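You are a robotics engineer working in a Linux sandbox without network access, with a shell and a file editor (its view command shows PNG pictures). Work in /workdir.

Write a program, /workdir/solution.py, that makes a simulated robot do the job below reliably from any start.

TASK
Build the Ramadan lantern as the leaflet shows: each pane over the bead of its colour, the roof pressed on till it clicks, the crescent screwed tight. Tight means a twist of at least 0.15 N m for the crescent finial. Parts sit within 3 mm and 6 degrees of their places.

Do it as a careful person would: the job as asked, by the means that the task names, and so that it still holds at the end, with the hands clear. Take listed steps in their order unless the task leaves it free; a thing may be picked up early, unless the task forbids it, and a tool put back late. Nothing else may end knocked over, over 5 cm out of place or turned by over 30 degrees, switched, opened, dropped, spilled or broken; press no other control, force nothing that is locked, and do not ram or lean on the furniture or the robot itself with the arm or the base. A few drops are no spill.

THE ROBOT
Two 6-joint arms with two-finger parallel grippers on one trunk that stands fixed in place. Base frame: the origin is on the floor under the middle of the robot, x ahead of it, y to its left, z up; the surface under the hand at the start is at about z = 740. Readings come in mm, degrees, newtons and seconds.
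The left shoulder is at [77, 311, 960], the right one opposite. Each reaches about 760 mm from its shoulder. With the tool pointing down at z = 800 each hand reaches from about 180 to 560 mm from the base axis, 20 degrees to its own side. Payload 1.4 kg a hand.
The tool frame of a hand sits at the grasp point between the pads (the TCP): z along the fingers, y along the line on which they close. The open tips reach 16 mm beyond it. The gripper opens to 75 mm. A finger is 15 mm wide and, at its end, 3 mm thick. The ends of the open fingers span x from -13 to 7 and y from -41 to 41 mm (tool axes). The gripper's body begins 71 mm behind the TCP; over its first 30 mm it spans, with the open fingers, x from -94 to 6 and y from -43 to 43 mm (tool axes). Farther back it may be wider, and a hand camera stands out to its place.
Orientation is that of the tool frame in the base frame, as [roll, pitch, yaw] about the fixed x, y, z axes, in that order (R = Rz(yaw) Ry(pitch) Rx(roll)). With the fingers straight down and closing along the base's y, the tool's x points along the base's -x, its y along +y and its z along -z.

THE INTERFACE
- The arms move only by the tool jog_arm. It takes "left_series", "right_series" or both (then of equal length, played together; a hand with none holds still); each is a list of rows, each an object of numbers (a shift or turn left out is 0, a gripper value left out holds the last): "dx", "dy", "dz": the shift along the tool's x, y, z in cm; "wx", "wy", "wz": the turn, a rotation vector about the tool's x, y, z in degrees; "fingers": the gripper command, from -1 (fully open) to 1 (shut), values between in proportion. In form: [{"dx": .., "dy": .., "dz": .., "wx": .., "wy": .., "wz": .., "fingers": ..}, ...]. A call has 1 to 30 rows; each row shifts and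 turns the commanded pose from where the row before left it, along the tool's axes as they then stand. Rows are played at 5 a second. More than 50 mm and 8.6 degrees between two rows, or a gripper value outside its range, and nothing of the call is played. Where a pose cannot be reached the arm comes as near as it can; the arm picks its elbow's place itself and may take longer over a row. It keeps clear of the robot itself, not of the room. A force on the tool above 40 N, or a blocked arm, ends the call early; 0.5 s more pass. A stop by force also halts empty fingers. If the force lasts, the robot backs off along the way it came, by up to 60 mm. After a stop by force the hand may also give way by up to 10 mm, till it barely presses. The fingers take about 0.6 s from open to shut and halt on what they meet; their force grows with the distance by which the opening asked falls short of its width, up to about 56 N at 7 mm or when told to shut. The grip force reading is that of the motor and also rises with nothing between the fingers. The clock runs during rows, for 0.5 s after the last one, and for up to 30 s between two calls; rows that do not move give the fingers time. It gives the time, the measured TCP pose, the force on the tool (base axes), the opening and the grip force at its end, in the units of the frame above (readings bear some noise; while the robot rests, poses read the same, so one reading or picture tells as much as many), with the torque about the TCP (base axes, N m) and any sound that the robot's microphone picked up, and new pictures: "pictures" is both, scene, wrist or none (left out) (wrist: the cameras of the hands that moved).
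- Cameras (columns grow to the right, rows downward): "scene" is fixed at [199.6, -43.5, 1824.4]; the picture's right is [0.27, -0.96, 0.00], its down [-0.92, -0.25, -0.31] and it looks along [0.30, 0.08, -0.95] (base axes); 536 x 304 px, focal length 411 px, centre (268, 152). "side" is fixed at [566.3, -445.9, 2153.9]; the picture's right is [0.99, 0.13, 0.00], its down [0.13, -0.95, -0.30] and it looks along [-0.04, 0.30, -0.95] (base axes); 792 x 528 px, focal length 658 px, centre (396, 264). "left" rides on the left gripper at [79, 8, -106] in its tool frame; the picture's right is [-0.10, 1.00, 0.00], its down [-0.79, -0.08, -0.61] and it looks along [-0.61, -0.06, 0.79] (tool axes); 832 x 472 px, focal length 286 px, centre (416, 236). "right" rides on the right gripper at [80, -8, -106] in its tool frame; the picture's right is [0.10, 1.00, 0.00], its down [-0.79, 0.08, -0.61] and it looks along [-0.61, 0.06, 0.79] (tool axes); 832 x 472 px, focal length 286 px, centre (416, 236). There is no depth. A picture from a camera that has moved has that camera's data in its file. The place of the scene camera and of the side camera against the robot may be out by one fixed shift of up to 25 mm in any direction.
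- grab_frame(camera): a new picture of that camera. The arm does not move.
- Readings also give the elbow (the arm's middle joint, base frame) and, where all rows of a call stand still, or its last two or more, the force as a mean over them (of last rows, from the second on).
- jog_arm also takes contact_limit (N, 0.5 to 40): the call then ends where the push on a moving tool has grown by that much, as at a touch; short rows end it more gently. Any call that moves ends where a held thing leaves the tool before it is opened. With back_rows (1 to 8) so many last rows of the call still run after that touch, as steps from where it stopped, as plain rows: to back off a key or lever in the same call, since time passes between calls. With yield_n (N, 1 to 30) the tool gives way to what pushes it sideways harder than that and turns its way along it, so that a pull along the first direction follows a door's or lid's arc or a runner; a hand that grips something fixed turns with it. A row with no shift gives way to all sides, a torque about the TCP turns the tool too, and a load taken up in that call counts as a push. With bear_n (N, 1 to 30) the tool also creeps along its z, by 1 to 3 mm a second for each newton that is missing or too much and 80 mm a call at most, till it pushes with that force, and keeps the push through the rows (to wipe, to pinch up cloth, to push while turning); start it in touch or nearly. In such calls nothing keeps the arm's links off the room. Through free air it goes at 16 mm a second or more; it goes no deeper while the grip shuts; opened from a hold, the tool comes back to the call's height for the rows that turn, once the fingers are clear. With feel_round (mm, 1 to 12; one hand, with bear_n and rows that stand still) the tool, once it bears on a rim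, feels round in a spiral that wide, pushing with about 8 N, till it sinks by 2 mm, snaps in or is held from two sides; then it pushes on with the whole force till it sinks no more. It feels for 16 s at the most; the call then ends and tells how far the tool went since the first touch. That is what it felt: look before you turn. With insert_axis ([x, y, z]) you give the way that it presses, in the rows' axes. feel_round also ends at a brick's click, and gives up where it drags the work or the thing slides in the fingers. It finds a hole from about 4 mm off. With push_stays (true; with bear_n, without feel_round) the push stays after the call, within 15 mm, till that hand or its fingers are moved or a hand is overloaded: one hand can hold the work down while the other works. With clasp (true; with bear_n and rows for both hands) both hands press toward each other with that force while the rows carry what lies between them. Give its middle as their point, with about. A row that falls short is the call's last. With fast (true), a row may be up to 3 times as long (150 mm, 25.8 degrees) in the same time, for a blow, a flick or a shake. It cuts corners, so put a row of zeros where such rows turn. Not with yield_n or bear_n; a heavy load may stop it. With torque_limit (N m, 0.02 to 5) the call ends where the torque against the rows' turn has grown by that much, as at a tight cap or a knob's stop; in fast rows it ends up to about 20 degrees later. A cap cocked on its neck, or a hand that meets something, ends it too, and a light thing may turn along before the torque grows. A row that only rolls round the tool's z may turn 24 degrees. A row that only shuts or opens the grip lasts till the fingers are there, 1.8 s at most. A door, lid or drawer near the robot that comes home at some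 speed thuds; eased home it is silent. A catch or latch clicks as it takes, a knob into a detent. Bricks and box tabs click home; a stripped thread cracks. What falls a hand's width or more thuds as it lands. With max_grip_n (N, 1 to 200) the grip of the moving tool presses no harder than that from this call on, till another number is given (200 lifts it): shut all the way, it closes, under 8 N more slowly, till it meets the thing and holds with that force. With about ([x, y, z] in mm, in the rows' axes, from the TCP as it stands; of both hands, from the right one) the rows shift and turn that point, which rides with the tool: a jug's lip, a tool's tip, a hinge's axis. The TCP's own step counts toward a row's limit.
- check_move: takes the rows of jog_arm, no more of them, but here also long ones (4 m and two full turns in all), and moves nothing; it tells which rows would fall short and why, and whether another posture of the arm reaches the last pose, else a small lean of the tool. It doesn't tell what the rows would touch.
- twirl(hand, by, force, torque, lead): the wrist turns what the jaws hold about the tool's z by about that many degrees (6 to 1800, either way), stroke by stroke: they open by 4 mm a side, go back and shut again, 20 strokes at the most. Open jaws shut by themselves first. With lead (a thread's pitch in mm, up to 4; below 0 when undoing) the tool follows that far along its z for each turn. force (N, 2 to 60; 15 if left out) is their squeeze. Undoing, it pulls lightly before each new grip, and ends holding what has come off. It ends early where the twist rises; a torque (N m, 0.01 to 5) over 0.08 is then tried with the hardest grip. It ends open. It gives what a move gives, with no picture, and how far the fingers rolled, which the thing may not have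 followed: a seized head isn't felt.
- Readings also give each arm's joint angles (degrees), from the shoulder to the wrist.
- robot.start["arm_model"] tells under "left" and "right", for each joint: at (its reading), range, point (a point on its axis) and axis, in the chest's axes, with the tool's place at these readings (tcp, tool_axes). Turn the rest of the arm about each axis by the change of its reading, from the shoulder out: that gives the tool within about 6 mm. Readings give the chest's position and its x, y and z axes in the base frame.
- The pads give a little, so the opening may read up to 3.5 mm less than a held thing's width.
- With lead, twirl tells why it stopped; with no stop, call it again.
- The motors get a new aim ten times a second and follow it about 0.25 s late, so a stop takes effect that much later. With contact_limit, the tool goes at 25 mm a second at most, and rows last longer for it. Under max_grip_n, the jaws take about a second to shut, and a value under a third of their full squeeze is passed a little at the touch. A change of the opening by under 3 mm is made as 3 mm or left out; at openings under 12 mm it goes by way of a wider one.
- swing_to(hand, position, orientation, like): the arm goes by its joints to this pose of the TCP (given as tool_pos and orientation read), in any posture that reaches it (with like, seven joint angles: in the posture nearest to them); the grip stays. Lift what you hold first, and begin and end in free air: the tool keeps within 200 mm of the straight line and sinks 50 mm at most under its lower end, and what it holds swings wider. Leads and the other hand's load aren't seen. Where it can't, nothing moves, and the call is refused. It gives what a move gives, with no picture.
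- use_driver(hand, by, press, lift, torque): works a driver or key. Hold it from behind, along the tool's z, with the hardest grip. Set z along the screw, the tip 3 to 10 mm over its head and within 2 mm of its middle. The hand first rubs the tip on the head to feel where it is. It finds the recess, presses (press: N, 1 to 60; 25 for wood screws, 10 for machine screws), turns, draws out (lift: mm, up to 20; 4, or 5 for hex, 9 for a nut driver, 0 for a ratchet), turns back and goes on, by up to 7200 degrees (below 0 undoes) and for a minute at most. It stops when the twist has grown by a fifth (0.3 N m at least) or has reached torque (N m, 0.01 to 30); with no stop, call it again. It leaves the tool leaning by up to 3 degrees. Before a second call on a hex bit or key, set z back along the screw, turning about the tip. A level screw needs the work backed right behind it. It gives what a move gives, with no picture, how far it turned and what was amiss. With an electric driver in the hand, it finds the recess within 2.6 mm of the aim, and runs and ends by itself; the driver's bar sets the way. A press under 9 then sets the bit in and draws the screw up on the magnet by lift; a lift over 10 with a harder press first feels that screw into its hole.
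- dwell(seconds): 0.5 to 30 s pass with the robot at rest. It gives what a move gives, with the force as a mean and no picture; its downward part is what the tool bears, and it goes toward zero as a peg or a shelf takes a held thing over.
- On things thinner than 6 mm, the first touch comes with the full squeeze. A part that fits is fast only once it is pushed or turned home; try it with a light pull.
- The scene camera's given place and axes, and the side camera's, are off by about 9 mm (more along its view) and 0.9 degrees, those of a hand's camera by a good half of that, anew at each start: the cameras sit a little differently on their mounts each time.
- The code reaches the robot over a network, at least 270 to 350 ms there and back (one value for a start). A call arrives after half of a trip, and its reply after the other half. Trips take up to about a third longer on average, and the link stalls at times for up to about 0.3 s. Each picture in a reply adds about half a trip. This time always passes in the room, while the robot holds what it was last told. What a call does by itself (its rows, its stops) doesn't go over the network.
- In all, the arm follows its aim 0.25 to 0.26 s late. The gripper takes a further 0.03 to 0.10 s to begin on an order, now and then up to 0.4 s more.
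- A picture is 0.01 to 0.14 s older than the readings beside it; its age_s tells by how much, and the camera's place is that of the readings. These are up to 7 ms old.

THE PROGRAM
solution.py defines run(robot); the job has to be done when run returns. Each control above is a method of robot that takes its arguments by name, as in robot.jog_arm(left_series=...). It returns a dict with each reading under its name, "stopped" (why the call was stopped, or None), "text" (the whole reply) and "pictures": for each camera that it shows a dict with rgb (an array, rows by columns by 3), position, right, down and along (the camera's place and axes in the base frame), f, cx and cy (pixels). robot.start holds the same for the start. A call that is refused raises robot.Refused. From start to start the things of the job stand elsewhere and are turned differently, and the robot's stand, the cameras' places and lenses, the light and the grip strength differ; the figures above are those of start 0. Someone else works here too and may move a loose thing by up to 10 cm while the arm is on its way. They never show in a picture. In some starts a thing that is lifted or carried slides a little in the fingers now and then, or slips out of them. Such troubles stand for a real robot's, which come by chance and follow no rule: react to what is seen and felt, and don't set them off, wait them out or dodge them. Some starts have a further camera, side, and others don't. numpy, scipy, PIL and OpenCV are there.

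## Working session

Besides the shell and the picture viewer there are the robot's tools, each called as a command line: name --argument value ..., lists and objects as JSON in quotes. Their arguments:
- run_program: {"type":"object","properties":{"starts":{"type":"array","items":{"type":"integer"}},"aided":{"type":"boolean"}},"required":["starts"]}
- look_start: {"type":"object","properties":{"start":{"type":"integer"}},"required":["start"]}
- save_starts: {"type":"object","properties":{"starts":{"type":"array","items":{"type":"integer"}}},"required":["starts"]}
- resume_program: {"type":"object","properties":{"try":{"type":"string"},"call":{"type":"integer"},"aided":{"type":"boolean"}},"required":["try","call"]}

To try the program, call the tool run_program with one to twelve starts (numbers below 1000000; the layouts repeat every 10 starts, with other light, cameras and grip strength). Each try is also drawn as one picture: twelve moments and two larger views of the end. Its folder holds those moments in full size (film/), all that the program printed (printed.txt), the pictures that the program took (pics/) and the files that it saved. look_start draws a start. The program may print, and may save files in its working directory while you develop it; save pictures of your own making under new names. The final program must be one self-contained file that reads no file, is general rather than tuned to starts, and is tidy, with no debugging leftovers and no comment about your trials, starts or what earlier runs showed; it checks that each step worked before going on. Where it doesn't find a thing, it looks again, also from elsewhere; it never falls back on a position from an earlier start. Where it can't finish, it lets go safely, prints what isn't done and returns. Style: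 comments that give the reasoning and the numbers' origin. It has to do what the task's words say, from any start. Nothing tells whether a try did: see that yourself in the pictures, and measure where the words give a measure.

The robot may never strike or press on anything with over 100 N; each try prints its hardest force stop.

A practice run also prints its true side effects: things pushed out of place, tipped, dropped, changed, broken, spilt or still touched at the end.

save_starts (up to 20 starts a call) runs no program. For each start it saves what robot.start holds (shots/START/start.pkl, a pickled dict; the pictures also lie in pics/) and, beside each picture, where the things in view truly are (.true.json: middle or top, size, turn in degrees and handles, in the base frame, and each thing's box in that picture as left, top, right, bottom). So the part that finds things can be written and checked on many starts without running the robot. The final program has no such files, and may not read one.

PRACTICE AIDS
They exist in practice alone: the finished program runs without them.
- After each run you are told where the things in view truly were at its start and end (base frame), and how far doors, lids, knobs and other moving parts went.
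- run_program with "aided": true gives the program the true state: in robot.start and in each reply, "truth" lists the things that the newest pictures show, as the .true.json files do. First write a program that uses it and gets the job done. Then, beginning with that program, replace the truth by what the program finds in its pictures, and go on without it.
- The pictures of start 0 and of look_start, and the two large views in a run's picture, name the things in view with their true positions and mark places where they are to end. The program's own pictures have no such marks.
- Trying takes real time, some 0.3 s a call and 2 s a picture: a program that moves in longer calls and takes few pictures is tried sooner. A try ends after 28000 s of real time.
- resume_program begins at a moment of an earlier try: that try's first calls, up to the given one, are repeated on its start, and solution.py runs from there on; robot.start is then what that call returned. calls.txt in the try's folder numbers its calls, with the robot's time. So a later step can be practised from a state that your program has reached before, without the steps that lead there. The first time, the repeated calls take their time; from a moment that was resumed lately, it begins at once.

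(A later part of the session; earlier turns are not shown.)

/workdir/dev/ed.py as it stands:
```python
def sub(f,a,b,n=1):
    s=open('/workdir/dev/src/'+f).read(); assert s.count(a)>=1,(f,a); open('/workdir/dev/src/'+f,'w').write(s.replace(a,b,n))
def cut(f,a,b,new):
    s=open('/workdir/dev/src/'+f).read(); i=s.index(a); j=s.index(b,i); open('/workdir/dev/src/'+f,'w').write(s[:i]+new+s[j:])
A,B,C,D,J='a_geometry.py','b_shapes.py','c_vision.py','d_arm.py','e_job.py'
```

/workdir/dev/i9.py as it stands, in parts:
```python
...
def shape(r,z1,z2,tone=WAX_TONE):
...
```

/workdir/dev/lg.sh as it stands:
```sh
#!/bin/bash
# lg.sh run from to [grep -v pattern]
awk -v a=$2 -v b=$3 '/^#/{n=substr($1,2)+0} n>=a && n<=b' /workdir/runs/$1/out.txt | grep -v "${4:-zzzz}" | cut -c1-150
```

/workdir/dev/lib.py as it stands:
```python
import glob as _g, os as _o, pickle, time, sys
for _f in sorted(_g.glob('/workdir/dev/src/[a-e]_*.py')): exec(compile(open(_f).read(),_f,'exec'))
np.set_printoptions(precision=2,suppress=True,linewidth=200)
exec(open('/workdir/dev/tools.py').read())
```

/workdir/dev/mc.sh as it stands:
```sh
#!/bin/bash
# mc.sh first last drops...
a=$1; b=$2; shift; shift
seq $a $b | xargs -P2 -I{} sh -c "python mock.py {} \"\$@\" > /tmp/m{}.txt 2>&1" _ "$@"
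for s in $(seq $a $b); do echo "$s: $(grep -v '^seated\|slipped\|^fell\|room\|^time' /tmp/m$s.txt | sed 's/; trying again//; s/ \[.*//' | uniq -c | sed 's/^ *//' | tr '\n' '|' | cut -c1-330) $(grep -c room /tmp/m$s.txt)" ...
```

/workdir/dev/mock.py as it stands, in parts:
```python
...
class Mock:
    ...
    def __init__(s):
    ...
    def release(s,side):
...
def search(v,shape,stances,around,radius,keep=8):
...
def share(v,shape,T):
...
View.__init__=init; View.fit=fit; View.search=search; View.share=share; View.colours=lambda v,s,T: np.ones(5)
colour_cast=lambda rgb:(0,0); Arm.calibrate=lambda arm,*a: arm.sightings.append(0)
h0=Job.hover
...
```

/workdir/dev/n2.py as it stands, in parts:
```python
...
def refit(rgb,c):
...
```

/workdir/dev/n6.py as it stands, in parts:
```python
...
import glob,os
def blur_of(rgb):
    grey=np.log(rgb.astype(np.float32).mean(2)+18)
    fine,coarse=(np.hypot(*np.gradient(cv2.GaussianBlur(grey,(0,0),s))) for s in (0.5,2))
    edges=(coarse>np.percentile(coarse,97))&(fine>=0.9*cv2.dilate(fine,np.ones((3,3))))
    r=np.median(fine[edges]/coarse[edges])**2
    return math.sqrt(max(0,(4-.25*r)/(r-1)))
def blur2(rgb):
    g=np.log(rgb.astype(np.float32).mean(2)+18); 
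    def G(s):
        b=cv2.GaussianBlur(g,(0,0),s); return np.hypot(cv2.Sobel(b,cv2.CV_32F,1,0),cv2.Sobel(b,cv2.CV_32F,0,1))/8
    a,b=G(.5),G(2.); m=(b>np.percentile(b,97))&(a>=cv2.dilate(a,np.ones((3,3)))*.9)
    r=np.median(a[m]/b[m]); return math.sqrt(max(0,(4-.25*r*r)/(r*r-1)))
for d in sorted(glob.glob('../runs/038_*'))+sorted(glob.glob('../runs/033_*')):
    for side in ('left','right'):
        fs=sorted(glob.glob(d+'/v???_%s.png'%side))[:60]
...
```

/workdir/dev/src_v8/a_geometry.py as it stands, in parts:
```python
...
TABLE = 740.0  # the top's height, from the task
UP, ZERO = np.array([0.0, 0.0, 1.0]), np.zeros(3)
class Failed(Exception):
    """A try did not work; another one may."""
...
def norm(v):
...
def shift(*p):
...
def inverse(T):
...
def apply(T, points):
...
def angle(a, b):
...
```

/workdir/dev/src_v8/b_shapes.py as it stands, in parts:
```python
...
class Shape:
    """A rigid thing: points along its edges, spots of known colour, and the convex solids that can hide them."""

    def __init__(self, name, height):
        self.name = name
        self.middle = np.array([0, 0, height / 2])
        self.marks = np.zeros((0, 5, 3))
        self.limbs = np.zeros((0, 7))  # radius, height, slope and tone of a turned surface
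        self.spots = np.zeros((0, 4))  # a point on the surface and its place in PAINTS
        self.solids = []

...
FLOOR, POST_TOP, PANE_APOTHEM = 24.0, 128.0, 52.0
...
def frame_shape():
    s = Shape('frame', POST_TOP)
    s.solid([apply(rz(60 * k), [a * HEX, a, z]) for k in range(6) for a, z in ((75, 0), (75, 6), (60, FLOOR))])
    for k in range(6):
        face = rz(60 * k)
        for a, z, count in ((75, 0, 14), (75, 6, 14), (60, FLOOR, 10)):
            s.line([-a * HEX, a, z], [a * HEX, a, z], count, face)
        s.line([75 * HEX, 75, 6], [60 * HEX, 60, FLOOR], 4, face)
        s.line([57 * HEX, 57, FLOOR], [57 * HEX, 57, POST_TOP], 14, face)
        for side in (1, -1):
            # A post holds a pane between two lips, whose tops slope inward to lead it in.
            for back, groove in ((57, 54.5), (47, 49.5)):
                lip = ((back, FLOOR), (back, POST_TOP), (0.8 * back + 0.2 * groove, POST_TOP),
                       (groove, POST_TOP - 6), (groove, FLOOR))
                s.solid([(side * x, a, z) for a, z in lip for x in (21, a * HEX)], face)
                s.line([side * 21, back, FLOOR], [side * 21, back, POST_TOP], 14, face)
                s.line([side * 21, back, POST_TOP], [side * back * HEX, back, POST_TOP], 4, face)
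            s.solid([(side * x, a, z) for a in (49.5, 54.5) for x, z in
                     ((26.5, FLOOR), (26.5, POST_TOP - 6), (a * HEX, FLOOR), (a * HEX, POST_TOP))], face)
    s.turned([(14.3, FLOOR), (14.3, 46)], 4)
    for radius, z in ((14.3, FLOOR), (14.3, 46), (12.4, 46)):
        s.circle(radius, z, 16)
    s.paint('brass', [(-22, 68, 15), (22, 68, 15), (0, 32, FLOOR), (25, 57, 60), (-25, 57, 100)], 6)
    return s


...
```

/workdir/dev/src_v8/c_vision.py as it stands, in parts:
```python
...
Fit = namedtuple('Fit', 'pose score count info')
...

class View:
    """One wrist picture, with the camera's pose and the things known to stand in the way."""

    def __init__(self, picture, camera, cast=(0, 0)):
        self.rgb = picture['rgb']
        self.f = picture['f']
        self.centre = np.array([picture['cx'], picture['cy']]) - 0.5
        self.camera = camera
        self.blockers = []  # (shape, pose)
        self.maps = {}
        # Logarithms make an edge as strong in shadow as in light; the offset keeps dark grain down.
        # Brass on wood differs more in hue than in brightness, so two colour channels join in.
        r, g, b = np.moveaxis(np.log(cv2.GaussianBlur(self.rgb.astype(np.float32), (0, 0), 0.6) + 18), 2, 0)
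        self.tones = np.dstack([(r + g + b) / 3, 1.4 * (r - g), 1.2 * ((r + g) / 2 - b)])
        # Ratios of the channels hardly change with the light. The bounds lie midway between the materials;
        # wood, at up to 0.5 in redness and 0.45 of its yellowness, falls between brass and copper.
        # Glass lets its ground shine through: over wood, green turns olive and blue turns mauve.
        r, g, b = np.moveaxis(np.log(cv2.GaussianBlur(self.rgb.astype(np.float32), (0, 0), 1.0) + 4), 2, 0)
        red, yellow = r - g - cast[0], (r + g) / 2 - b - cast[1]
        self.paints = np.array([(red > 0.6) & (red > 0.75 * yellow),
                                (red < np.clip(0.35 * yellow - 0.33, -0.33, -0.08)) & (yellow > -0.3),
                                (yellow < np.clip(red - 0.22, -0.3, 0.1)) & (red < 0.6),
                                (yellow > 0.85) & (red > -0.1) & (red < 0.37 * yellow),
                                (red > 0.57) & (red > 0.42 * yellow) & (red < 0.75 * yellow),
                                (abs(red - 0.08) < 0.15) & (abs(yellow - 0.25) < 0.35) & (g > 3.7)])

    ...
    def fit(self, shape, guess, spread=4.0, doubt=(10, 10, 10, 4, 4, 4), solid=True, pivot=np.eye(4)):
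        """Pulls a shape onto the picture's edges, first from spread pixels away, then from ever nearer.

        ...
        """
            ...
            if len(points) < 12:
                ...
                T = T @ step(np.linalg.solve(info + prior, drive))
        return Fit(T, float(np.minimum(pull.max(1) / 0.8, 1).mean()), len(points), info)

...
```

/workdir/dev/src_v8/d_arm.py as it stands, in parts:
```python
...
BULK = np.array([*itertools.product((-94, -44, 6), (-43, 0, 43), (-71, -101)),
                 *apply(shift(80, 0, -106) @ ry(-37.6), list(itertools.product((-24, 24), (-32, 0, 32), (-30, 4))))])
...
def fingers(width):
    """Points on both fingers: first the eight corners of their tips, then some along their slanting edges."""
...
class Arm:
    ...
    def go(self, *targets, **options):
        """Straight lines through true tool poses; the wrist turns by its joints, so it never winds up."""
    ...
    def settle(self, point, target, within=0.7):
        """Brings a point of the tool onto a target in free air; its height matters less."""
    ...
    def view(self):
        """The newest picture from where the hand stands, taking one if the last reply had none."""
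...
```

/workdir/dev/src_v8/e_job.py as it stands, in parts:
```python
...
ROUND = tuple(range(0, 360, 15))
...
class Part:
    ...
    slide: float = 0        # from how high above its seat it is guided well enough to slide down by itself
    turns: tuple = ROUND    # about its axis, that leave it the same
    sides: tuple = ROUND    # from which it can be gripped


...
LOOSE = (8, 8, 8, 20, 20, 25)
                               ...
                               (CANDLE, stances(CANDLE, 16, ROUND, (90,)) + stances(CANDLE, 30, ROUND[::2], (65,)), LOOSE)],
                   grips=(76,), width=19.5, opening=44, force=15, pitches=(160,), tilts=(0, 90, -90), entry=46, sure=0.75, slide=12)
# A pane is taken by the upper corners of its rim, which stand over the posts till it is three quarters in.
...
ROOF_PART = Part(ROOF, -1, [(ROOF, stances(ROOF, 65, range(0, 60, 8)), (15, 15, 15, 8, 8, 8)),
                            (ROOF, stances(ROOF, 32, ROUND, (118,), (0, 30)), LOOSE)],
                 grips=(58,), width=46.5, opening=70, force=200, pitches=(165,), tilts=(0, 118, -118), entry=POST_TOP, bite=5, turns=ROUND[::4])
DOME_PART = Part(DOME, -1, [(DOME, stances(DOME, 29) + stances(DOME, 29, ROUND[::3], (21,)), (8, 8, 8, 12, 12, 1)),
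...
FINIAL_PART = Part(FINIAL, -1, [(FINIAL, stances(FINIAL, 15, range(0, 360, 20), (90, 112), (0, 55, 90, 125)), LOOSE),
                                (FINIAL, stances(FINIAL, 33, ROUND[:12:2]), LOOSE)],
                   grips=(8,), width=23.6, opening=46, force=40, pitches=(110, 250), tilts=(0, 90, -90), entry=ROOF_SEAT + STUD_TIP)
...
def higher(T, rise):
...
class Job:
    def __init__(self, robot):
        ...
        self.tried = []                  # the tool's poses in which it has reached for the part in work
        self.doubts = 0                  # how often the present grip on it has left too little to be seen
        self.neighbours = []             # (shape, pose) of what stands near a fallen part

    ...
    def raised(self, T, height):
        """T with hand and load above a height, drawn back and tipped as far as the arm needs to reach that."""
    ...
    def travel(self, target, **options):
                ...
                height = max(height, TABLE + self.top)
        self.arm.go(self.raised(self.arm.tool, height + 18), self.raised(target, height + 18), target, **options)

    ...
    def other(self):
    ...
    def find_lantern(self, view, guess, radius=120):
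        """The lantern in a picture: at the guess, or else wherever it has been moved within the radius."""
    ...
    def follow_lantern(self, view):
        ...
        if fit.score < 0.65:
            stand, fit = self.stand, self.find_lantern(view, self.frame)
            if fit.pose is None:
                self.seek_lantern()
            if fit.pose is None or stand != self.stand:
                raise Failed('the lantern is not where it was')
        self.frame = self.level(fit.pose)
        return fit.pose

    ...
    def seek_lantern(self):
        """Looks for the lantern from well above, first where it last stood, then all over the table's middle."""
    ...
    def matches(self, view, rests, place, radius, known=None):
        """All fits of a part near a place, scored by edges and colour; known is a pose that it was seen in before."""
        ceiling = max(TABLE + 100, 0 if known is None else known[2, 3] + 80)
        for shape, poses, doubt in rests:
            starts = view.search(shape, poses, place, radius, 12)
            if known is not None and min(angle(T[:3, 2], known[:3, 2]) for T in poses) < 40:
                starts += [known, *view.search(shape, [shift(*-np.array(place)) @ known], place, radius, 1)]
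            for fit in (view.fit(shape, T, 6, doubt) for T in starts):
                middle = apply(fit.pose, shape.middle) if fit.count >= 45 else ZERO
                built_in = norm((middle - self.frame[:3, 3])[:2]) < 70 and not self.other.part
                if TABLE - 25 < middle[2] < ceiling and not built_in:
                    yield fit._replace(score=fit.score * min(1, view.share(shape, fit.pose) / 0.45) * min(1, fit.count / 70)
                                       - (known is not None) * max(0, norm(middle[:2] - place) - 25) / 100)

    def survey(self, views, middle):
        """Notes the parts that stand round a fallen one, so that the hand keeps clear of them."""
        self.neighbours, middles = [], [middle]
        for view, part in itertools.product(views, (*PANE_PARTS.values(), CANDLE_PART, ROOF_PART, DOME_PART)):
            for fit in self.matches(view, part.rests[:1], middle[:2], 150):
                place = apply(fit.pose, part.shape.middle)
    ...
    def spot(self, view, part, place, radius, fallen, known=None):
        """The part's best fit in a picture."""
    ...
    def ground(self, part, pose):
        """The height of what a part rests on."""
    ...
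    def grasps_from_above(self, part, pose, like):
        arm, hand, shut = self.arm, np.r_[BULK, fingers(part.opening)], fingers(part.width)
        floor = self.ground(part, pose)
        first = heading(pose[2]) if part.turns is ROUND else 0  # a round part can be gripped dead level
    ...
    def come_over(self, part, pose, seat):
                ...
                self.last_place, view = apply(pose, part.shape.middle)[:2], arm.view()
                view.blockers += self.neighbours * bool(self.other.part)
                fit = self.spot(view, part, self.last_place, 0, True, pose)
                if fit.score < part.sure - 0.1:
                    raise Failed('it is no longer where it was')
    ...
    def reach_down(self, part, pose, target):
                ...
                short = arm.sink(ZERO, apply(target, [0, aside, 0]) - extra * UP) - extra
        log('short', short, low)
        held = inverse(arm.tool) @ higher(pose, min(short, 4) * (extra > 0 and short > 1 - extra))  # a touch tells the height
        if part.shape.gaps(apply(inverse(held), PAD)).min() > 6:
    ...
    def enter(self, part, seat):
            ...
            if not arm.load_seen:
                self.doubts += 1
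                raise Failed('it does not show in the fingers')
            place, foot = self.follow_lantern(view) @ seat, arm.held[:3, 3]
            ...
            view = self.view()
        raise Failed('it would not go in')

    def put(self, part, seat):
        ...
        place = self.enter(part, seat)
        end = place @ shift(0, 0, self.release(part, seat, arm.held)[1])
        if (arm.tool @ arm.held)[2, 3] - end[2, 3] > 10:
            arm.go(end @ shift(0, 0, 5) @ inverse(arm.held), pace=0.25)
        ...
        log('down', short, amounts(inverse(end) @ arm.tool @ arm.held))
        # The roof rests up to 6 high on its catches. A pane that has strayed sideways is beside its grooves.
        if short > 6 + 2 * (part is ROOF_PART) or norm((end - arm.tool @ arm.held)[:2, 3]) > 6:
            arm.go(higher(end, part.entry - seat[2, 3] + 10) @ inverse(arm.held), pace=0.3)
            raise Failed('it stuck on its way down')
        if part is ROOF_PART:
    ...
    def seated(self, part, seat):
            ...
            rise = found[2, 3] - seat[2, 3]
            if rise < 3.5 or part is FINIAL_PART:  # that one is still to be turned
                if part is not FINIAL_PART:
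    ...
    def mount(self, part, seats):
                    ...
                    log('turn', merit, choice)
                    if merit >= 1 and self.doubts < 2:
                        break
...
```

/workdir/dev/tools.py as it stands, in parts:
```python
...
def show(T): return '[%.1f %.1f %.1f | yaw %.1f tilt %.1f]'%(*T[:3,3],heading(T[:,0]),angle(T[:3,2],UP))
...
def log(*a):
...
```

```bash
cd /workdir/dev; ./lg.sh 038_start3015 400 620 'held\|plan\|wick' | head -150; ls ../runs/038_start3015 | grep -v '^v\|state' ; ls ../runs/038_start3015/film
```

```text
#400 lantern 0.81 547 [308.1 10.5 739.8 | yaw -22.7 tilt 0.1]
#400 errors [ 0.   -0.16  1.08  2.85 -1.52 -0.72 -0.69 -0.79 -0.33] [308.1 10.4 739.8 | yaw -22.7 tilt 0.1]
#401 spot red pane 0.98 100 [598.4 260.8 750.2 | yaw 89.8 tilt 0.8]
#401 neighbours [('red pane', '[624.4 288.8 738.4 | yaw 95.2 tilt 4.4]'), ('green pane', '[518.9 259.3 752.4 | yaw 88.6 tilt 0.9]'), ('green pane', '[
#403 lantern 0.64 623 [322.7 19.2 739.6 | yaw -22.6 tilt 0.6]
#403 errors [ 0.   -0.9   0.75  0.71  2.83  2.27  0.78  0.3   0.63] [322.1 19.2 739.7 | yaw -22.4 tilt 0.5]
#404 spot red pane 0.98 100 [593.4 262.9 741.9 | yaw 89.9 tilt 1.7]
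#405 spot red pane 0.99 100 [593.1 262.3 746.5 | yaw 90.5 tilt 0.6]
#406 spot red pane 0.97 100 [591.5 260.5 748.8 | yaw 88.7 tilt 0.5]
#407 spot red pane 0.97 100 [591.3 260.2 749.9 | yaw 89.5 tilt 0.5]
#418 short -1.33 False
#419 grip 51.3 [ 0.24 -0.1  -1.56]
#420 turn 10.87 0
#421 follow 0.63 406 [322.3 20.3 740.5 | yaw -21.7 tilt 0.2]
#421 lantern 0.63 404 [322.1 20.0 732.3 | yaw -21.3 tilt 0.5]
#421 enter 27.96 [ -3.92  -3.22 131.96   1.38  -0.92   0.48]
#422 follow 0.69 389 [322.7 21.1 740.3 | yaw -21.6 tilt 0.8]
#422 enter -0.94 [  0.72   0.79 103.06  -0.62   0.34  -0.23]
#423 follow 0.66 399 [321.9 21.0 740.1 | yaw -21.8 tilt 0.8]
#423 enter 6.98 [  2.     0.72 110.98   0.06   0.31   0.37]
#430 sunk 0.76 [ 0.5  -0.45 -8.24]
#431 follow 0.67 395 [322.1 20.6 740.5 | yaw -21.6 tilt 0.6]
#431 enter -8.32 [ 0.27 -0.47 95.68  2.75  0.05  0.29]
#436 down 0.06 [-0.15 -2.7   0.09 -0.24  0.23  0.06]
#439 lantern 0.64 543 [322.6 19.1 739.0 | yaw -22.1 tilt 0.4]
#439 inspect 0.61 41 (1.0, array([ 0.  , -0.7 , -0.39, -0.31,  0.03, -0.48]))
#439 took 252.24 26.32 834.1
#439 STATE 2
#439 ===== red pane
#440 spot red pane 0.05 100 [375.0 130.4 754.3 | yaw 84.3 tilt 0.6]
#441 spot red pane 0.0 0 
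#442 spot red pane 0.9 91 [407.9 -18.6 749.7 | yaw -171.6 tilt 89.4]
#443 spot red pane 0.46 82 [407.6 -18.8 755.3 | yaw -172.3 tilt 89.1]
#444 spot red pane 0.0 0 
#445 spot red pane 0.0 0 
#446 spot red pane 0.0 0 
#447 spot red pane 0.53 100 [418.6 59.1 747.8 | yaw -85.2 tilt 38.0]
#448 spot red pane 0.49 105 [416.8 62.4 751.0 | yaw -86.3 tilt 38.4]
#450 lantern 0.81 542 [307.9 10.8 739.8 | yaw -22.5 tilt 0.2]
#450 errors [ 0.   -0.14  1.04  2.89 -1.52 -0.74 -0.69 -0.8  -0.3 ] [308.0 10.7 739.8 | yaw -22.5 tilt 0.1]
#451 spot red pane 0.2 76 [413.7 -48.4 750.4 | yaw -61.0 tilt 33.9]
#452 spot red pane 0.0 0 
#453 spot red pane 0.48 116 [410.1 -6.6 748.1 | yaw -75.8 tilt 38.8]
#454 spot red pane 0.73 103 [408.9 -4.1 750.8 | yaw -78.4 tilt 40.1]
#454 neighbours [('blue pane', '[503.7 95.7 750.4 | yaw 90.3 tilt 0.8]'), ('blue pane', '[492.1 75.1 760.6 | yaw 88.4 tilt 3.0]')]
#455 spot red pane 0.0 47 [408.1 -3.3 750.5 | yaw -80.2 tilt 39.5]
red pane: it is no longer where it was; trying again
#457 spot red pane 0.44 100 [410.9 -6.6 748.1 | yaw -77.7 tilt 43.9]
#458 spot red pane 0.19 74 [414.9 -48.5 750.4 | yaw -62.5 tilt 33.8]
#459 spot red pane 0.0 0 
#460 spot red pane 0.54 116 [409.4 -5.6 750.9 | yaw -73.5 tilt 41.1]
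#461 spot red pane 0.72 102 [409.3 -3.6 749.7 | yaw -78.5 tilt 39.9]
#461 neighbours [('blue pane', '[502.9 92.6 751.4 | yaw 89.7 tilt 0.9]')]
#462 spot red pane 0.0 0 
red pane: it is no longer where it was; trying again
#464 spot red pane 0.14 107 [411.2 -22.3 751.6 | yaw -83.9 tilt 43.2]
#465 spot red pane 0.24 78 [410.5 -41.2 752.6 | yaw -46.3 tilt 41.0]
#466 spot red pane 0.0 0 
#467 spot red pane 0.85 81 [396.2 -26.5 748.0 | yaw -172.2 tilt 89.4]
#468 spot red pane 0.51 102 [412.1 -2.4 746.6 | yaw -79.8 tilt 40.2]
#469 spot red pane 0.0 0 
#470 spot red pane 0.0 0 
#471 spot red pane 0.0 0 
#472 spot red pane 0.76 94 [409.3 -3.8 750.3 | yaw -77.5 tilt 35.6]
#473 spot red pane 0.72 91 [409.7 -2.8 749.2 | yaw -78.2 tilt 34.9]
#473 neighbours []
#474 spot red pane 0.0 83 [409.4 -4.4 749.0 | yaw -75.5 tilt 35.1]
red pane: it is no longer where it was; trying again
#476 spot red pane 0.18 113 [409.5 -25.0 753.7 | yaw -94.6 tilt 41.8]
#477 spot red pane 0.23 66 [413.8 -44.1 750.2 | yaw -61.7 tilt 36.0]
#478 spot red pane 0.0 0 
#479 spot red pane 0.84 83 [383.2 73.2 750.2 | yaw 7.2 tilt 89.9]
#480 spot red pane 0.5 102 [411.7 -3.5 748.5 | yaw -79.5 tilt 40.0]
#481 spot red pane 0.0 0 
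#482 spot red pane 0.0 0 
#483 spot red pane 0.13 100 [678.8 -95.8 744.4 | yaw 23.4 tilt 6.1]
#484 spot red pane 0.73 92 [409.9 -3.6 748.9 | yaw -77.7 tilt 34.9]
#485 spot red pane 0.63 104 [409.5 -2.7 749.8 | yaw -79.2 tilt 39.0]
#485 neighbours []
#486 spot red pane 0.7 98 [407.9 -4.2 749.4 | yaw -82.2 tilt 35.7]
#487 spot red pane 0.0 99 [404.1 -3.5 746.6 | yaw -92.1 tilt 33.6]
red pane: it is no longer where it was; trying again
#489 spot red pane 0.44 97 [409.7 -4.4 748.6 | yaw -77.0 tilt 43.9]
#490 spot red pane 0.31 62 [408.3 -43.1 753.7 | yaw -66.4 tilt 38.4]
#491 spot red pane 0.0 0 
#492 spot red pane 0.52 118 [408.4 -6.5 752.9 | yaw -76.5 tilt 39.8]
#493 spot red pane 0.69 102 [410.0 -4.2 748.2 | yaw -78.2 tilt 40.3]
#493 neighbours [('blue pane', '[501.0 90.0 752.9 | yaw 89.4 tilt 0.9]'), ('blue pane', '[490.0 70.4 762.6 | yaw 87.8 tilt 2.7]')]
#494 spot red pane 0.71 98 [410.3 -3.3 742.7 | yaw -81.6 tilt 37.2]
#495 spot red pane 0.0 98 [409.8 -2.1 740.5 | yaw -89.1 tilt 36.1]
red pane: it is no longer where it was; trying again
#498 spot red pane 0.36 128 [165.9 98.6 739.6 | yaw 31.7 tilt 32.5]
#500 spot red pane 0.44 128 [465.2 -116.0 744.2 | yaw -49.3 tilt 61.4]
#502 spot red pane 0.53 128 [513.8 -248.8 741.5 | yaw 176.6 tilt 58.0]
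#504 spot red pane 0.0 128 [513.6 -247.9 744.7 | yaw 165.1 tilt 56.9]
#506 spot red pane 0.28 128 [436.2 146.9 753.6 | yaw -11.0 tilt 67.9]
#508 spot red pane 0.27 127 [207.7 7.8 749.9 | yaw -5.1 tilt 71.5]
#510 spot red pane 0.4 128 [367.6 -124.9 746.4 | yaw 72.6 tilt 55.4]
#512 spot red pane 0.43 128 [537.3 -164.9 756.5 | yaw -159.8 tilt 38.5]
#514 spot red pane 0.36 100 [212.4 197.2 743.3 | yaw 13.1 tilt 62.6]
#516 lantern 0.1 572 [302.8 20.7 734.8 | yaw -24.7 tilt 1.4]
#517 lantern 0.08 592 [303.9 24.3 734.6 | yaw -24.2 tilt 2.1]
#518 lantern 0.08 146 [313.6 11.0 742.4 | yaw -21.9 tilt 0.5]
#519 lantern 0.11 453 [316.2 14.1 729.0 | yaw -20.0 tilt 1.8]
#520 lantern 0.0 0 
#522 lantern 0.09 377 [316.3 12.9 735.3 | yaw -21.8 tilt 3.0]
#523 lantern 0.15 183 [319.1 12.8 733.5 | yaw -23.1 tilt 3.3]
#525 lantern 0.0 0 
red pane: the lantern frame was not found; trying again
#529 lantern 0.29 459 [321.3 18.3 743.7 | yaw -17.9 tilt 0.5]
#531 lantern 0.28 485 [321.7 11.7 752.4 | yaw -16.7 tilt 0.9]
#533 lantern 0.24 373 [313.4 8.7 755.1 | yaw -26.2 tilt 3.2]
#535 lantern 0.21 620 [313.3 10.7 757.0 | yaw -24.5 tilt 2.7]
#537 lantern 0.21 361 [306.5 15.2 739.0 | yaw -24.0 tilt 4.1]
#539 lantern 0.22 106 [316.1 13.4 744.6 | yaw -18.0 tilt 2.3]
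#541 lantern 0.25 577 [298.7 4.6 731.3 | yaw -27.5 tilt 3.0]
#543 lantern 0.24 97 [322.4 15.2 737.5 | yaw -23.7 tilt 1.8]
red pane: the lantern frame was not found; trying again
#546 spot red pane 0.33 100 [224.4 138.9 746.8 | yaw 57.6 tilt 5.4]
#548 spot red pane 0.36 128 [511.0 -70.7 753.7 | yaw -11.6 tilt 38.5]
#550 spot red pane 0.42 128 [554.5 -129.3 747.4 | yaw -19.8 tilt 69.5]
#552 spot red pane 0.35 88 [407.2 111.5 747.9 | yaw 20.7 tilt 41.7]
#554 spot red pane 0.58 89 [401.5 -17.2 749.3 | yaw -71.2 tilt 62.6]
#556 spot red pane 0.0 85 [405.5 -17.8 750.1 | yaw -71.3 tilt 69.2]
#558 spot red pane 0.39 128 [357.4 -131.6 740.4 | yaw 71.3 tilt 60.4]
#560 spot red pane 0.43 128 [536.4 -177.1 753.5 | yaw -164.2 tilt 39.9]
#562 spot red pane 0.38 117 [208.8 148.5 750.0 | yaw 129.4 tilt 52.9]
#564 lantern 0.09 559 [304.0 18.8 736.0 | yaw -24.1 tilt 1.1]
#565 lantern 0.09 566 [315.8 15.8 739.4 | yaw -22.7 tilt 0.4]
#566 lantern 0.1 167 [322.9 11.9 738.1 | yaw -23.1 tilt 1.9]
#567 lantern 0.12 424 [316.1 18.7 738.3 | yaw -18.9 tilt 3.0]
#568 lantern 0.0 0 
#570 lantern 0.11 335 [303.1 19.2 732.2 | yaw -24.1 tilt 2.9]
#571 lantern 0.16 185 [318.4 13.3 734.9 | yaw -23.3 tilt 2.9]
#572 lantern 0.0 0 
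red pane: the lantern frame was not found; trying again
#576 lantern 0.26 457 [307.2 15.3 753.3 | yaw -17.7 tilt 3.7]
#578 lantern 0.28 506 [324.1 13.9 749.9 | yaw -19.3 tilt 1.9]
#580 lantern 0.25 371 [319.6 12.7 732.0 | yaw -23.9 tilt 2.8]
#582 lantern 0.22 622 [311.6 13.9 733.4 | yaw -25.0 tilt 2.1]
#584 lantern 0.24 391 [312.8 21.5 737.3 | yaw -26.1 tilt 1.6]
#586 lantern 0.22 69 [312.0 11.1 740.9 | yaw -20.4 tilt 0.5]
#588 lantern 0.25 611 [316.6 12.1 739.0 | yaw -31.6 tilt 6.2]
#590 lantern 0.36 73 [320.0 12.1 744.5 | yaw -22.3 tilt 1.9]
red pane: the lantern frame was not found; trying again
#593 spot red pane 0.45 126 [175.1 105.0 748.4 | yaw 136.1 tilt 40.1]
#597 spot red pane 0.73 101 [403.9 -13.8 750.8 | yaw -79.3 tilt 35.5]
#598 spot red pane 0.75 107 [403.0 -16.6 757.8 | yaw -84.4 tilt 36.0]
#598 neighbours [('blue pane', '[505.4 91.4 751.1 | yaw 92.2 tilt 0.5]')]
#600 lantern 0.09 558 [303.4 22.8 734.6 | yaw -24.4 tilt 1.5]
calls.txt
film
film.png
log.pkl
out.txt
pics
printed.txt
solution.py
00_0s.png
01_79s.png
02_170s.png
03_421s.png
04_718s.png
05_990s.png
06_1362s.png
07_1863s.png
08_2416s.png
09_2972s.png
10_3475s.png
11_3855s.png
```

```bash
cd /workdir/dev; ls ../runs/038_start3015 | grep '^v\(49\|50\|51\)' | tr '\n' ' '; python - <<'E'
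import cv2,numpy as np,glob
fs=[glob.glob('/workdir/runs/038_start3015/v%03d_*.png'%n)[0] for n in (486,487,495,498,516,529)]
ims=[cv2.resize(cv2.imread(f),None,fx=.75,fy=.75) for f in fs]
cv2.imwrite('/workdir/pics/m.png',np.vstack([np.hstack(ims[i:i+2]) for i in (0,2,4)]))
E
sed -n 494,500p ../runs/038_start3015/calls.txt | cut -c1-250
```

```text
v490_right.png v491_right.png v492_right.png v493_right.png v494_right.png v495_right.png v498_right.png v500_right.png v502_right.png v504_right.png v506_right.png v508_right.png v510_right.png v512_right.png v514_right.png v516_left.png v517_left.png v518_left.png v519_left.png 494 1032.7 s jog_arm
495 1035.8 s jog_arm
496 1037.8 s jog_arm
497 1040.7 s jog_arm
498 1042.0 s jog_arm
499 1047.4 s jog_arm
500 1048.8 s jog_arm
```

View /workdir/pics/m.png

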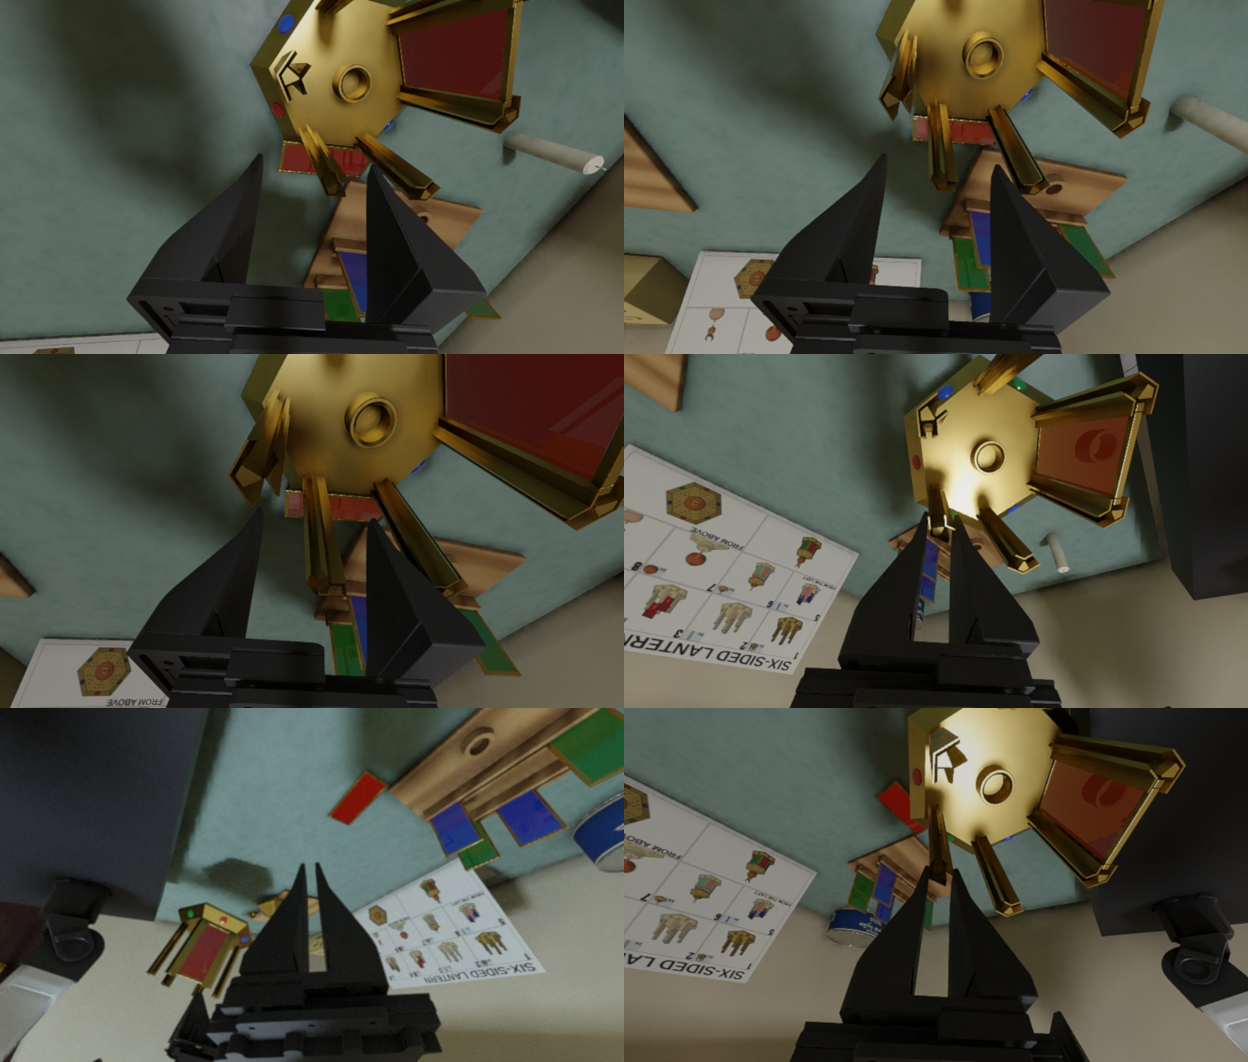

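```bash
cd /workdir/dev; cat > ed9.py <<'E'
from ed import *
# 1 blur
sub(B,"""    def __init__(self, name, height):
        self.name = name
""","""    def __init__(self, name, height, fading=0.2):
        self.name = name
        self.fading = fading  # the share of its edges that each pixel of blur wipes out
""")
sub(B,"s = Shape('frame', POST_TOP)","s = Shape('frame', POST_TOP, fading=0.42)  # the edges of a post lie close together")
sub(C,"""class View:
""","""def blur_of(rgb):
    \"\"\"A picture's blur in pixels, from how much further smoothing flattens its strongest edges.

    An edge's slope goes as 1 / sqrt(blur ** 2 + smoothing ** 2).
    \"\"\"
    grey = np.log(rgb.astype(np.float32).mean(2) + 18)
    fine, coarse = (np.hypot(*np.gradient(cv2.GaussianBlur(grey, (0, 0), smoothing))) for smoothing in (0.5, 2))
    edges = (coarse >= np.percentile(coarse, 97)) & (fine >= 0.9 * cv2.dilate(fine, np.ones((3, 3))))
    ratio = np.clip(np.median(fine[edges] / (coarse[edges] + 1e-9)) ** 2, 2, 16)
    return math.sqrt((2 ** 2 - 0.5 ** 2 * ratio) / (ratio - 1))


class View:
""")
sub(C,"""        self.maps = {}
""","""        self.maps = {}
        self.blur = np.clip(blur_of(self.rgb) - 0.62, 0, 0.7)  # beyond that of a usual camera, for which scores are meant
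""")
sub(C,"""        return Fit(T, float(np.minimum(pull.max(1) / 0.8, 1).mean()), len(points), info)""",
"""        score = np.minimum(pull.max(1) / 0.8, 1).mean() / (1 - shape.fading * self.blur)
        return Fit(T, float(score), len(points), info)""")
# 2 halt
sub(J,"""    turns: tuple = ROUND ""","""    halt: float = 6         # how high above its seat it may be felt to halt, and still be well in
    turns: tuple = ROUND """)
sub(J,"force=15, pitches=(160,), tilts=(0, 90, -90), entry=46, sure=0.75, slide=12)","force=25, pitches=(160,), tilts=(0, 90, -90), entry=46, sure=0.75, slide=12, halt=15)")
sub(J,"entry=POST_TOP, bite=5, turns=ROUND[::4])","entry=POST_TOP, bite=5, halt=8, turns=ROUND[::4])")
sub(J,"""        end = place @ shift(0, 0, self.release(part, seat, arm.held)[1])
""","""        rise = self.release(part, seat, arm.held)[1]
        end = place @ shift(0, 0, rise)
""")
sub(J,"""        # The roof rests up to 6 high on its catches. A pane that has strayed sideways is beside its grooves.
        if short > 6 + 2 * (part is ROOF_PART) or norm((end - arm.tool @ arm.held)[:2, 3]) > 6:
            arm.go(higher(end, part.entry - seat[2, 3] + 10) @ inverse(arm.held), pace=0.3)
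""","""        # The roof rests on its catches, and a candle held askew binds in its cup till it is let go.
        # A pane that has strayed sideways is beside its grooves.
        if short > max(6, part.halt - rise) or norm((end - arm.tool @ arm.held)[:2, 3]) > 6:
            arm.go(higher(end, part.entry - seat[2, 3] + 10) @ inverse(arm.held), pace=0.3)
            self.doubts += 1
""")
# 3 seated
sub(J,"""            if rise < 3.5 or part is FINIAL_PART:  # that one is still to be turned""",
"""            # A picture gives heights to 3 mm, so a second look that shows little more than that is let pass.
            if rise < (6 if azimuth else 3.5) or part is FINIAL_PART:  # that one is still to be turned""")
# 4 settle
sub(J,"""        log('short', short, low)
""","""        if not low and short < 2:
            arm.settle(ZERO, target[:3, 3], 1.5)
        log('short', short, low)
""")
# 5 hand-over finder
sub(J,"""                view.blockers += self.neighbours * bool(self.other.part)
                fit = self.spot(view, part, self.last_place, 0, True, pose)
""","""                if self.other.part:  # held aloft, a pane mirrors the ceiling, so it is found by its edges alone
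                    view.blockers += self.neighbours
                    fit = view.refit(part.shape, pose, LOOSE, good=0.8, tries=20)
                    log('aloft', fit.score, fit.count, '' if fit.pose is None else show(fit.pose))
                else:
                    fit = self.spot(view, part, self.last_place, 0, True, pose)
""")
cut(J,"        ceiling = max(TABLE + 100","    def survey","""        for shape, poses, doubt in rests:
            starts = view.search(shape, poses, place, radius, 12)
            if known is not None and min(angle(T[:3, 2], known[:3, 2]) for T in poses) < 40:
                starts += [known, *view.search(shape, [shift(*-np.array(place)) @ known], place, radius, 1)]
            for fit in (view.fit(shape, T, 6, doubt) for T in starts):
                middle = apply(fit.pose, shape.middle) if fit.count >= 45 else ZERO
                if not -25 < middle[2] - TABLE < 100 or norm((middle - self.frame[:3, 3])[:2]) < 70:
                    continue  # it is not on the table, or it is in the lantern
                colour, moved = min(1, view.share(shape, fit.pose) / 0.45), 0
                if known is not None:
                    moved = norm(middle[:2] - place)
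                    if moved < 12 and 'pane' in shape.name:  # glare may hide the colour that it showed before
                        colour = max(colour, 0.8)
                yield fit._replace(score=fit.score * colour * min(1, fit.count / 70) - max(0, moved - 25) / 100)

""")
# 6
sub(J,"arm, hand, shut = self.arm, np.r_[BULK, fingers(part.opening)], fingers(part.width)\n        floor = self.ground(part, pose)",
"arm, shut, floor = self.arm, fingers(part.width), self.ground(part, pose)\n        hand = np.r_[BULK, fingers(part.opening), shut]")
# 7
sub(J,"""        raise Failed('it would not go in')""","""        self.doubts += 1
        raise Failed('it would not go in')""")
sub(J,"self.doubts < 2:","self.doubts < 3:")
sub(J,"# how often the present grip on it has left too little to be seen","# how many tries have failed with the present grip on it")
# 8 width only once up
sub(J,"""        self.arm.go(self.raised(self.arm.tool, height + 18), self.raised(target, height + 18), target, **options)""",
"""        arm, width = self.arm, options.get('width')
        start = self.raised(arm.tool, height + 18)
        if width is not None and abs(width - arm.width) > 3 and not np.array_equal(start, arm.tool):
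            arm.go(start)  # down among the things the fingers keep their opening, or they might catch one
        arm.go(start, self.raised(target, height + 18), target, **options)""")
# follow
sub(J,"""            stand, fit = self.stand, self.find_lantern(view, self.frame)
            if fit.pose is None:
                self.seek_lantern()
            if fit.pose is None or stand != self.stand:
                raise Failed('the lantern is not where it was')
""","""            stand, freer = self.stand, self.find_lantern(view, self.frame)
            if freer.pose is None:
                self.seek_lantern()
            if freer.pose is None or stand != self.stand:
                raise Failed('the lantern is not where it was')
            if freer.score > fit.score + 0.04:
                fit = freer
""")
E
python ed9.py && sed -i 's/^colour_cast=lambda rgb:(0,0);/colour_cast=lambda rgb:(0,0); blur_of=lambda rgb:0;/' mock.py && (time ./mc.sh 0 9 red green) 2>&1
```

```text
0: 2 passed from left|1 The lantern is built.| 0
1: 1 passed from left|1 green pane: the fingers missed it|1 passed from left|1 passed from right|1 The lantern is built.| 0
2: 1 red pane: the fingers missed it|2 passed from left|1 The lantern is built.| 0
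3: 2 red pane: the fingers missed it|1 drag|2 passed from left|1 The lantern is built.| 0
4: 2 passed from left|1 The lantern is built.| 0
5: 2 passed from left|1 The lantern is built.| 0
6: 1 passed from left|1 green pane: the fingers missed it|1 passed from left|1 passed from right|1 The lantern is built.| 0
7: 2 red pane: the fingers missed it|1 drag|2 passed from left|1 The lantern is built.| 0
8: 1 red pane: the fingers missed it|1 passed from left|1 green pane: the fingers missed it|1 passed from left|1 The lantern is built.| 0
9: 1 passed from left|1 green pane: the fingers missed it|1 passed from left|1 The lantern is built.| 0

real	2m33.590s
user	4m39.063s
sys	0m1.649s
```

```bash
cd /workdir/dev; for f in src/*.py; do awk -v f=$f 'length>120 && !/^ *log\(/{print f":"NR": "length": "$0}' $f; done; python -m pyflakes --version; python -m pycodestyle --version; which flake8 pylint ruff black
```

```text
src/c_vision.py:47: 122:         self.blur = np.clip(blur_of(self.rgb) - 0.62, 0, 0.7)  # beyond that of a usual camera, for which scores are meant
src/c_vision.py:114: 122:         """The share of a round patch that is hidden or differs in hue from the table, which fills most of a wider one."""
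src/c_vision.py:216: 121:         for x, y in ((around[0] + x, around[1] + y) for x in squares for y in squares if math.hypot(x, y) < radius + 42):
src/d_arm.py:107: 125:         return np.array([apply(self.true_pose(q + d), point) - apply(self.true_pose(q - d), point) for d in np.eye(6) / 2]).T
src/d_arm.py:143: 124:         """Rows are steps from the commanded pose, so after a mishap that is set anew to where the hand has come to rest."""
src/d_arm.py:144: 123:         place, turned, joints = (self.reply[f'{self.side}_{name}'] for name in ('tool_pos', 'orientation', 'joint angles'))
src/e_job.py:38: 124:                                (CANDLE, stances(CANDLE, 16, ROUND, (90,)) + stances(CANDLE, 30, ROUND[::2], (65,)), LOOSE)],
src/e_job.py:39: 141:                    grips=(76,), width=19.5, opening=44, force=25, pitches=(160,), tilts=(0, 90, -90), entry=46, sure=0.75, slide=12, halt=15)
src/e_job.py:42: 122:                                      (pane, stances(pane, 8, ROUND, (90,), (90,)) + stances(pane, 30, ROUND, (65,), (90,))
src/e_job.py:44: 146:                            grips=(96, 84, 70), width=51, opening=68, force=20, pitches=(155,), tilts=(90, -90, 45, -45), entry=POST_TOP, sure=0.6,
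src/e_job.py:45: 124:                            fence=POST_TOP + 3, slide=78, turns=(0, 180), sides=(90, 270)) for colour, pane in PANES.items()}
src/e_job.py:48: 152:                  grips=(58,), width=46.5, opening=70, force=200, pitches=(165,), tilts=(0, 118, -118), entry=POST_TOP, bite=5, halt=8, turns=ROUND[::4])
src/e_job.py:50: 134:                             (DOME, stances(DOME, 31, ROUND[::2], (86, 140)) + stances(DOME, 27, tilts=(180,)), (8, 8, 8, 20, 20, 1))],
src/e_job.py:51: 127:                  grips=(19,), width=55.5, opening=75, force=25, pitches=(150,), tilts=(0, 86, -86), entry=ROOF_SEAT + STUD_TIP)
src/e_job.py:54: 132:                    grips=(8,), width=23.6, opening=46, force=40, pitches=(110, 250), tilts=(0, 90, -90), entry=ROOF_SEAT + STUD_TIP)
src/e_job.py:199: 121:             T = outlook(point, distance + farther, heading(point - arm.base) + azimuth * (1 - less), elevation + steeper)
src/e_job.py:223: 121:                 pose = max(turns, key=lambda T: view.colours(self.lantern, T).sum() - angle(T[:3, 0], guess[:3, 0]) / 90)
src/e_job.py:281: 136:         for view in ((0, 50, 320), (45 * self.arm.left, 45, 280), (-40 * self.arm.left, 60, 280))[:max(1, 3 - len(self.arm.sightings))]:
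src/e_job.py:444: 122:                 # What is less likely comes second: a part that has fallen unnoticed, or the racked twin of a fallen pane.
src/e_job.py:460: 124:             # It can only be steered in while the pads hold it and its foot shows between the picture's top and the fingers.
src/e_job.py:462: 123:             entering = min(entering, 78 + 100 * down / ahead, 27 - 100 * down / ahead, 10 * (7 - abs(inverse(held)[1, 3])))
src/e_job.py:474: 127:         return max(((self.release(part, seat @ rz(a), held)[0], seat @ rz(a)) for a in part.turns), key=lambda entry: entry[0])
src/e_job.py:481: 122:         """The grasps that the arm can make on a part where it lies: ease, cost, kind, the grasp in its axes, its pose."""
src/e_job.py:500: 128:             if part.shape.gaps(apply(grasp, PAD)).min() > 2.5 or part.shape.gaps(apply(grasp, np.r_[BULK, shut[8:]])).min() < 0:
src/e_job.py:505: 125:                 # The tips alone pinch it: best square on, not at its very end, and with the rest of it on the camera's side.
src/e_job.py:507: 126:             cost += 0.6 * max(0, 18 + 20 * bool(self.other.part) - gap)  # seen from another posture, things are 1 or 2 cm off
src/e_job.py:532: 124:         """Brings the open hand over a part, looking again from there. Returns the part's pose and the one to grip it in."""
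src/e_job.py:603: 126:         held = inverse(arm.tool) @ higher(pose, min(short, 4) * (extra > 0 and short > 1 - extra))  # a touch tells the height
src/e_job.py:620: 137:                   for z in (51, 20, 82) for lean in (0, 15, 30) for way in ROUND[::3][:1 + 7 * lean] for roll in (0, 50, -50, -100, 100))
src/e_job.py:623: 127:         return [(T, move) for move in moves if min(leeway(T), leeway(move @ T)) > 2 and self.gap(move @ T, 16 * UP[None]) > 50]
src/e_job.py:663: 128:                     merit = abs(tilt) if part.fence else max(self.plan(part, pose, seat, placings)[0], -100)  # a pane ends flat
src/e_job.py:707: 123:         """Brings the part over its seat. Where hand and part hide the lantern, that is looked at from both sides first."""
src/e_job.py:757: 127:                 arm.go(higher(arm.tool, clear - gap), aim @ shift(0, 0, clear) @ inverse(arm.held), pace=0.3, pictures='wrist')
src/e_job.py:820: 121:         """Looks at the part's seat from the side. Returns the part's pose in the lantern, or None if it is not there."""
src/e_job.py:828: 134:                 view = self.look_at(middle, distance + 50 * (part is ROOF_PART), azimuth + more, 55 if seat[2, 3] < ROOF_SEAT else 30)
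src/e_job.py:835: 121:                 fits = [view.fit(part.shape, frame @ higher(seat, rise) @ rz(yaw), 3, (1, 1, 4, 1, 1, 2 + 2 * len(yaws)))
src/e_job.py:901: 122:                     self.take(part, pose, next((s for s in seats[:-1] if self.plan(part, pose, s, {})[0] > 0), seats[-1]))
src/e_job.py:983: 131:                 self.use(min((self.left, self.right), key=lambda arm: norm(self.frame[:3, 3] - arm.base) - 25 * (arm is self.arm)))
src/e_job.py:1027: 125:                 # The panes go in in any order, and one that has fallen among the others is easier to get once they are gone.
python3.13: No module named pyflakes
python3.13: No module named pycodestyle
which: no flake8 in (/usr/local/sbin:/usr/local/bin:/usr/sbin:/usr/bin:/sbin:/bin)
which: no pylint in (/usr/local/sbin:/usr/local/bin:/usr/sbin:/usr/bin:/sbin:/bin)
which: no ruff in (/usr/local/sbin:/usr/local/bin:/usr/sbin:/usr/bin:/sbin:/bin)
which: no black in (/usr/local/sbin:/usr/local/bin:/usr/sbin:/usr/bin:/sbin:/bin)
```

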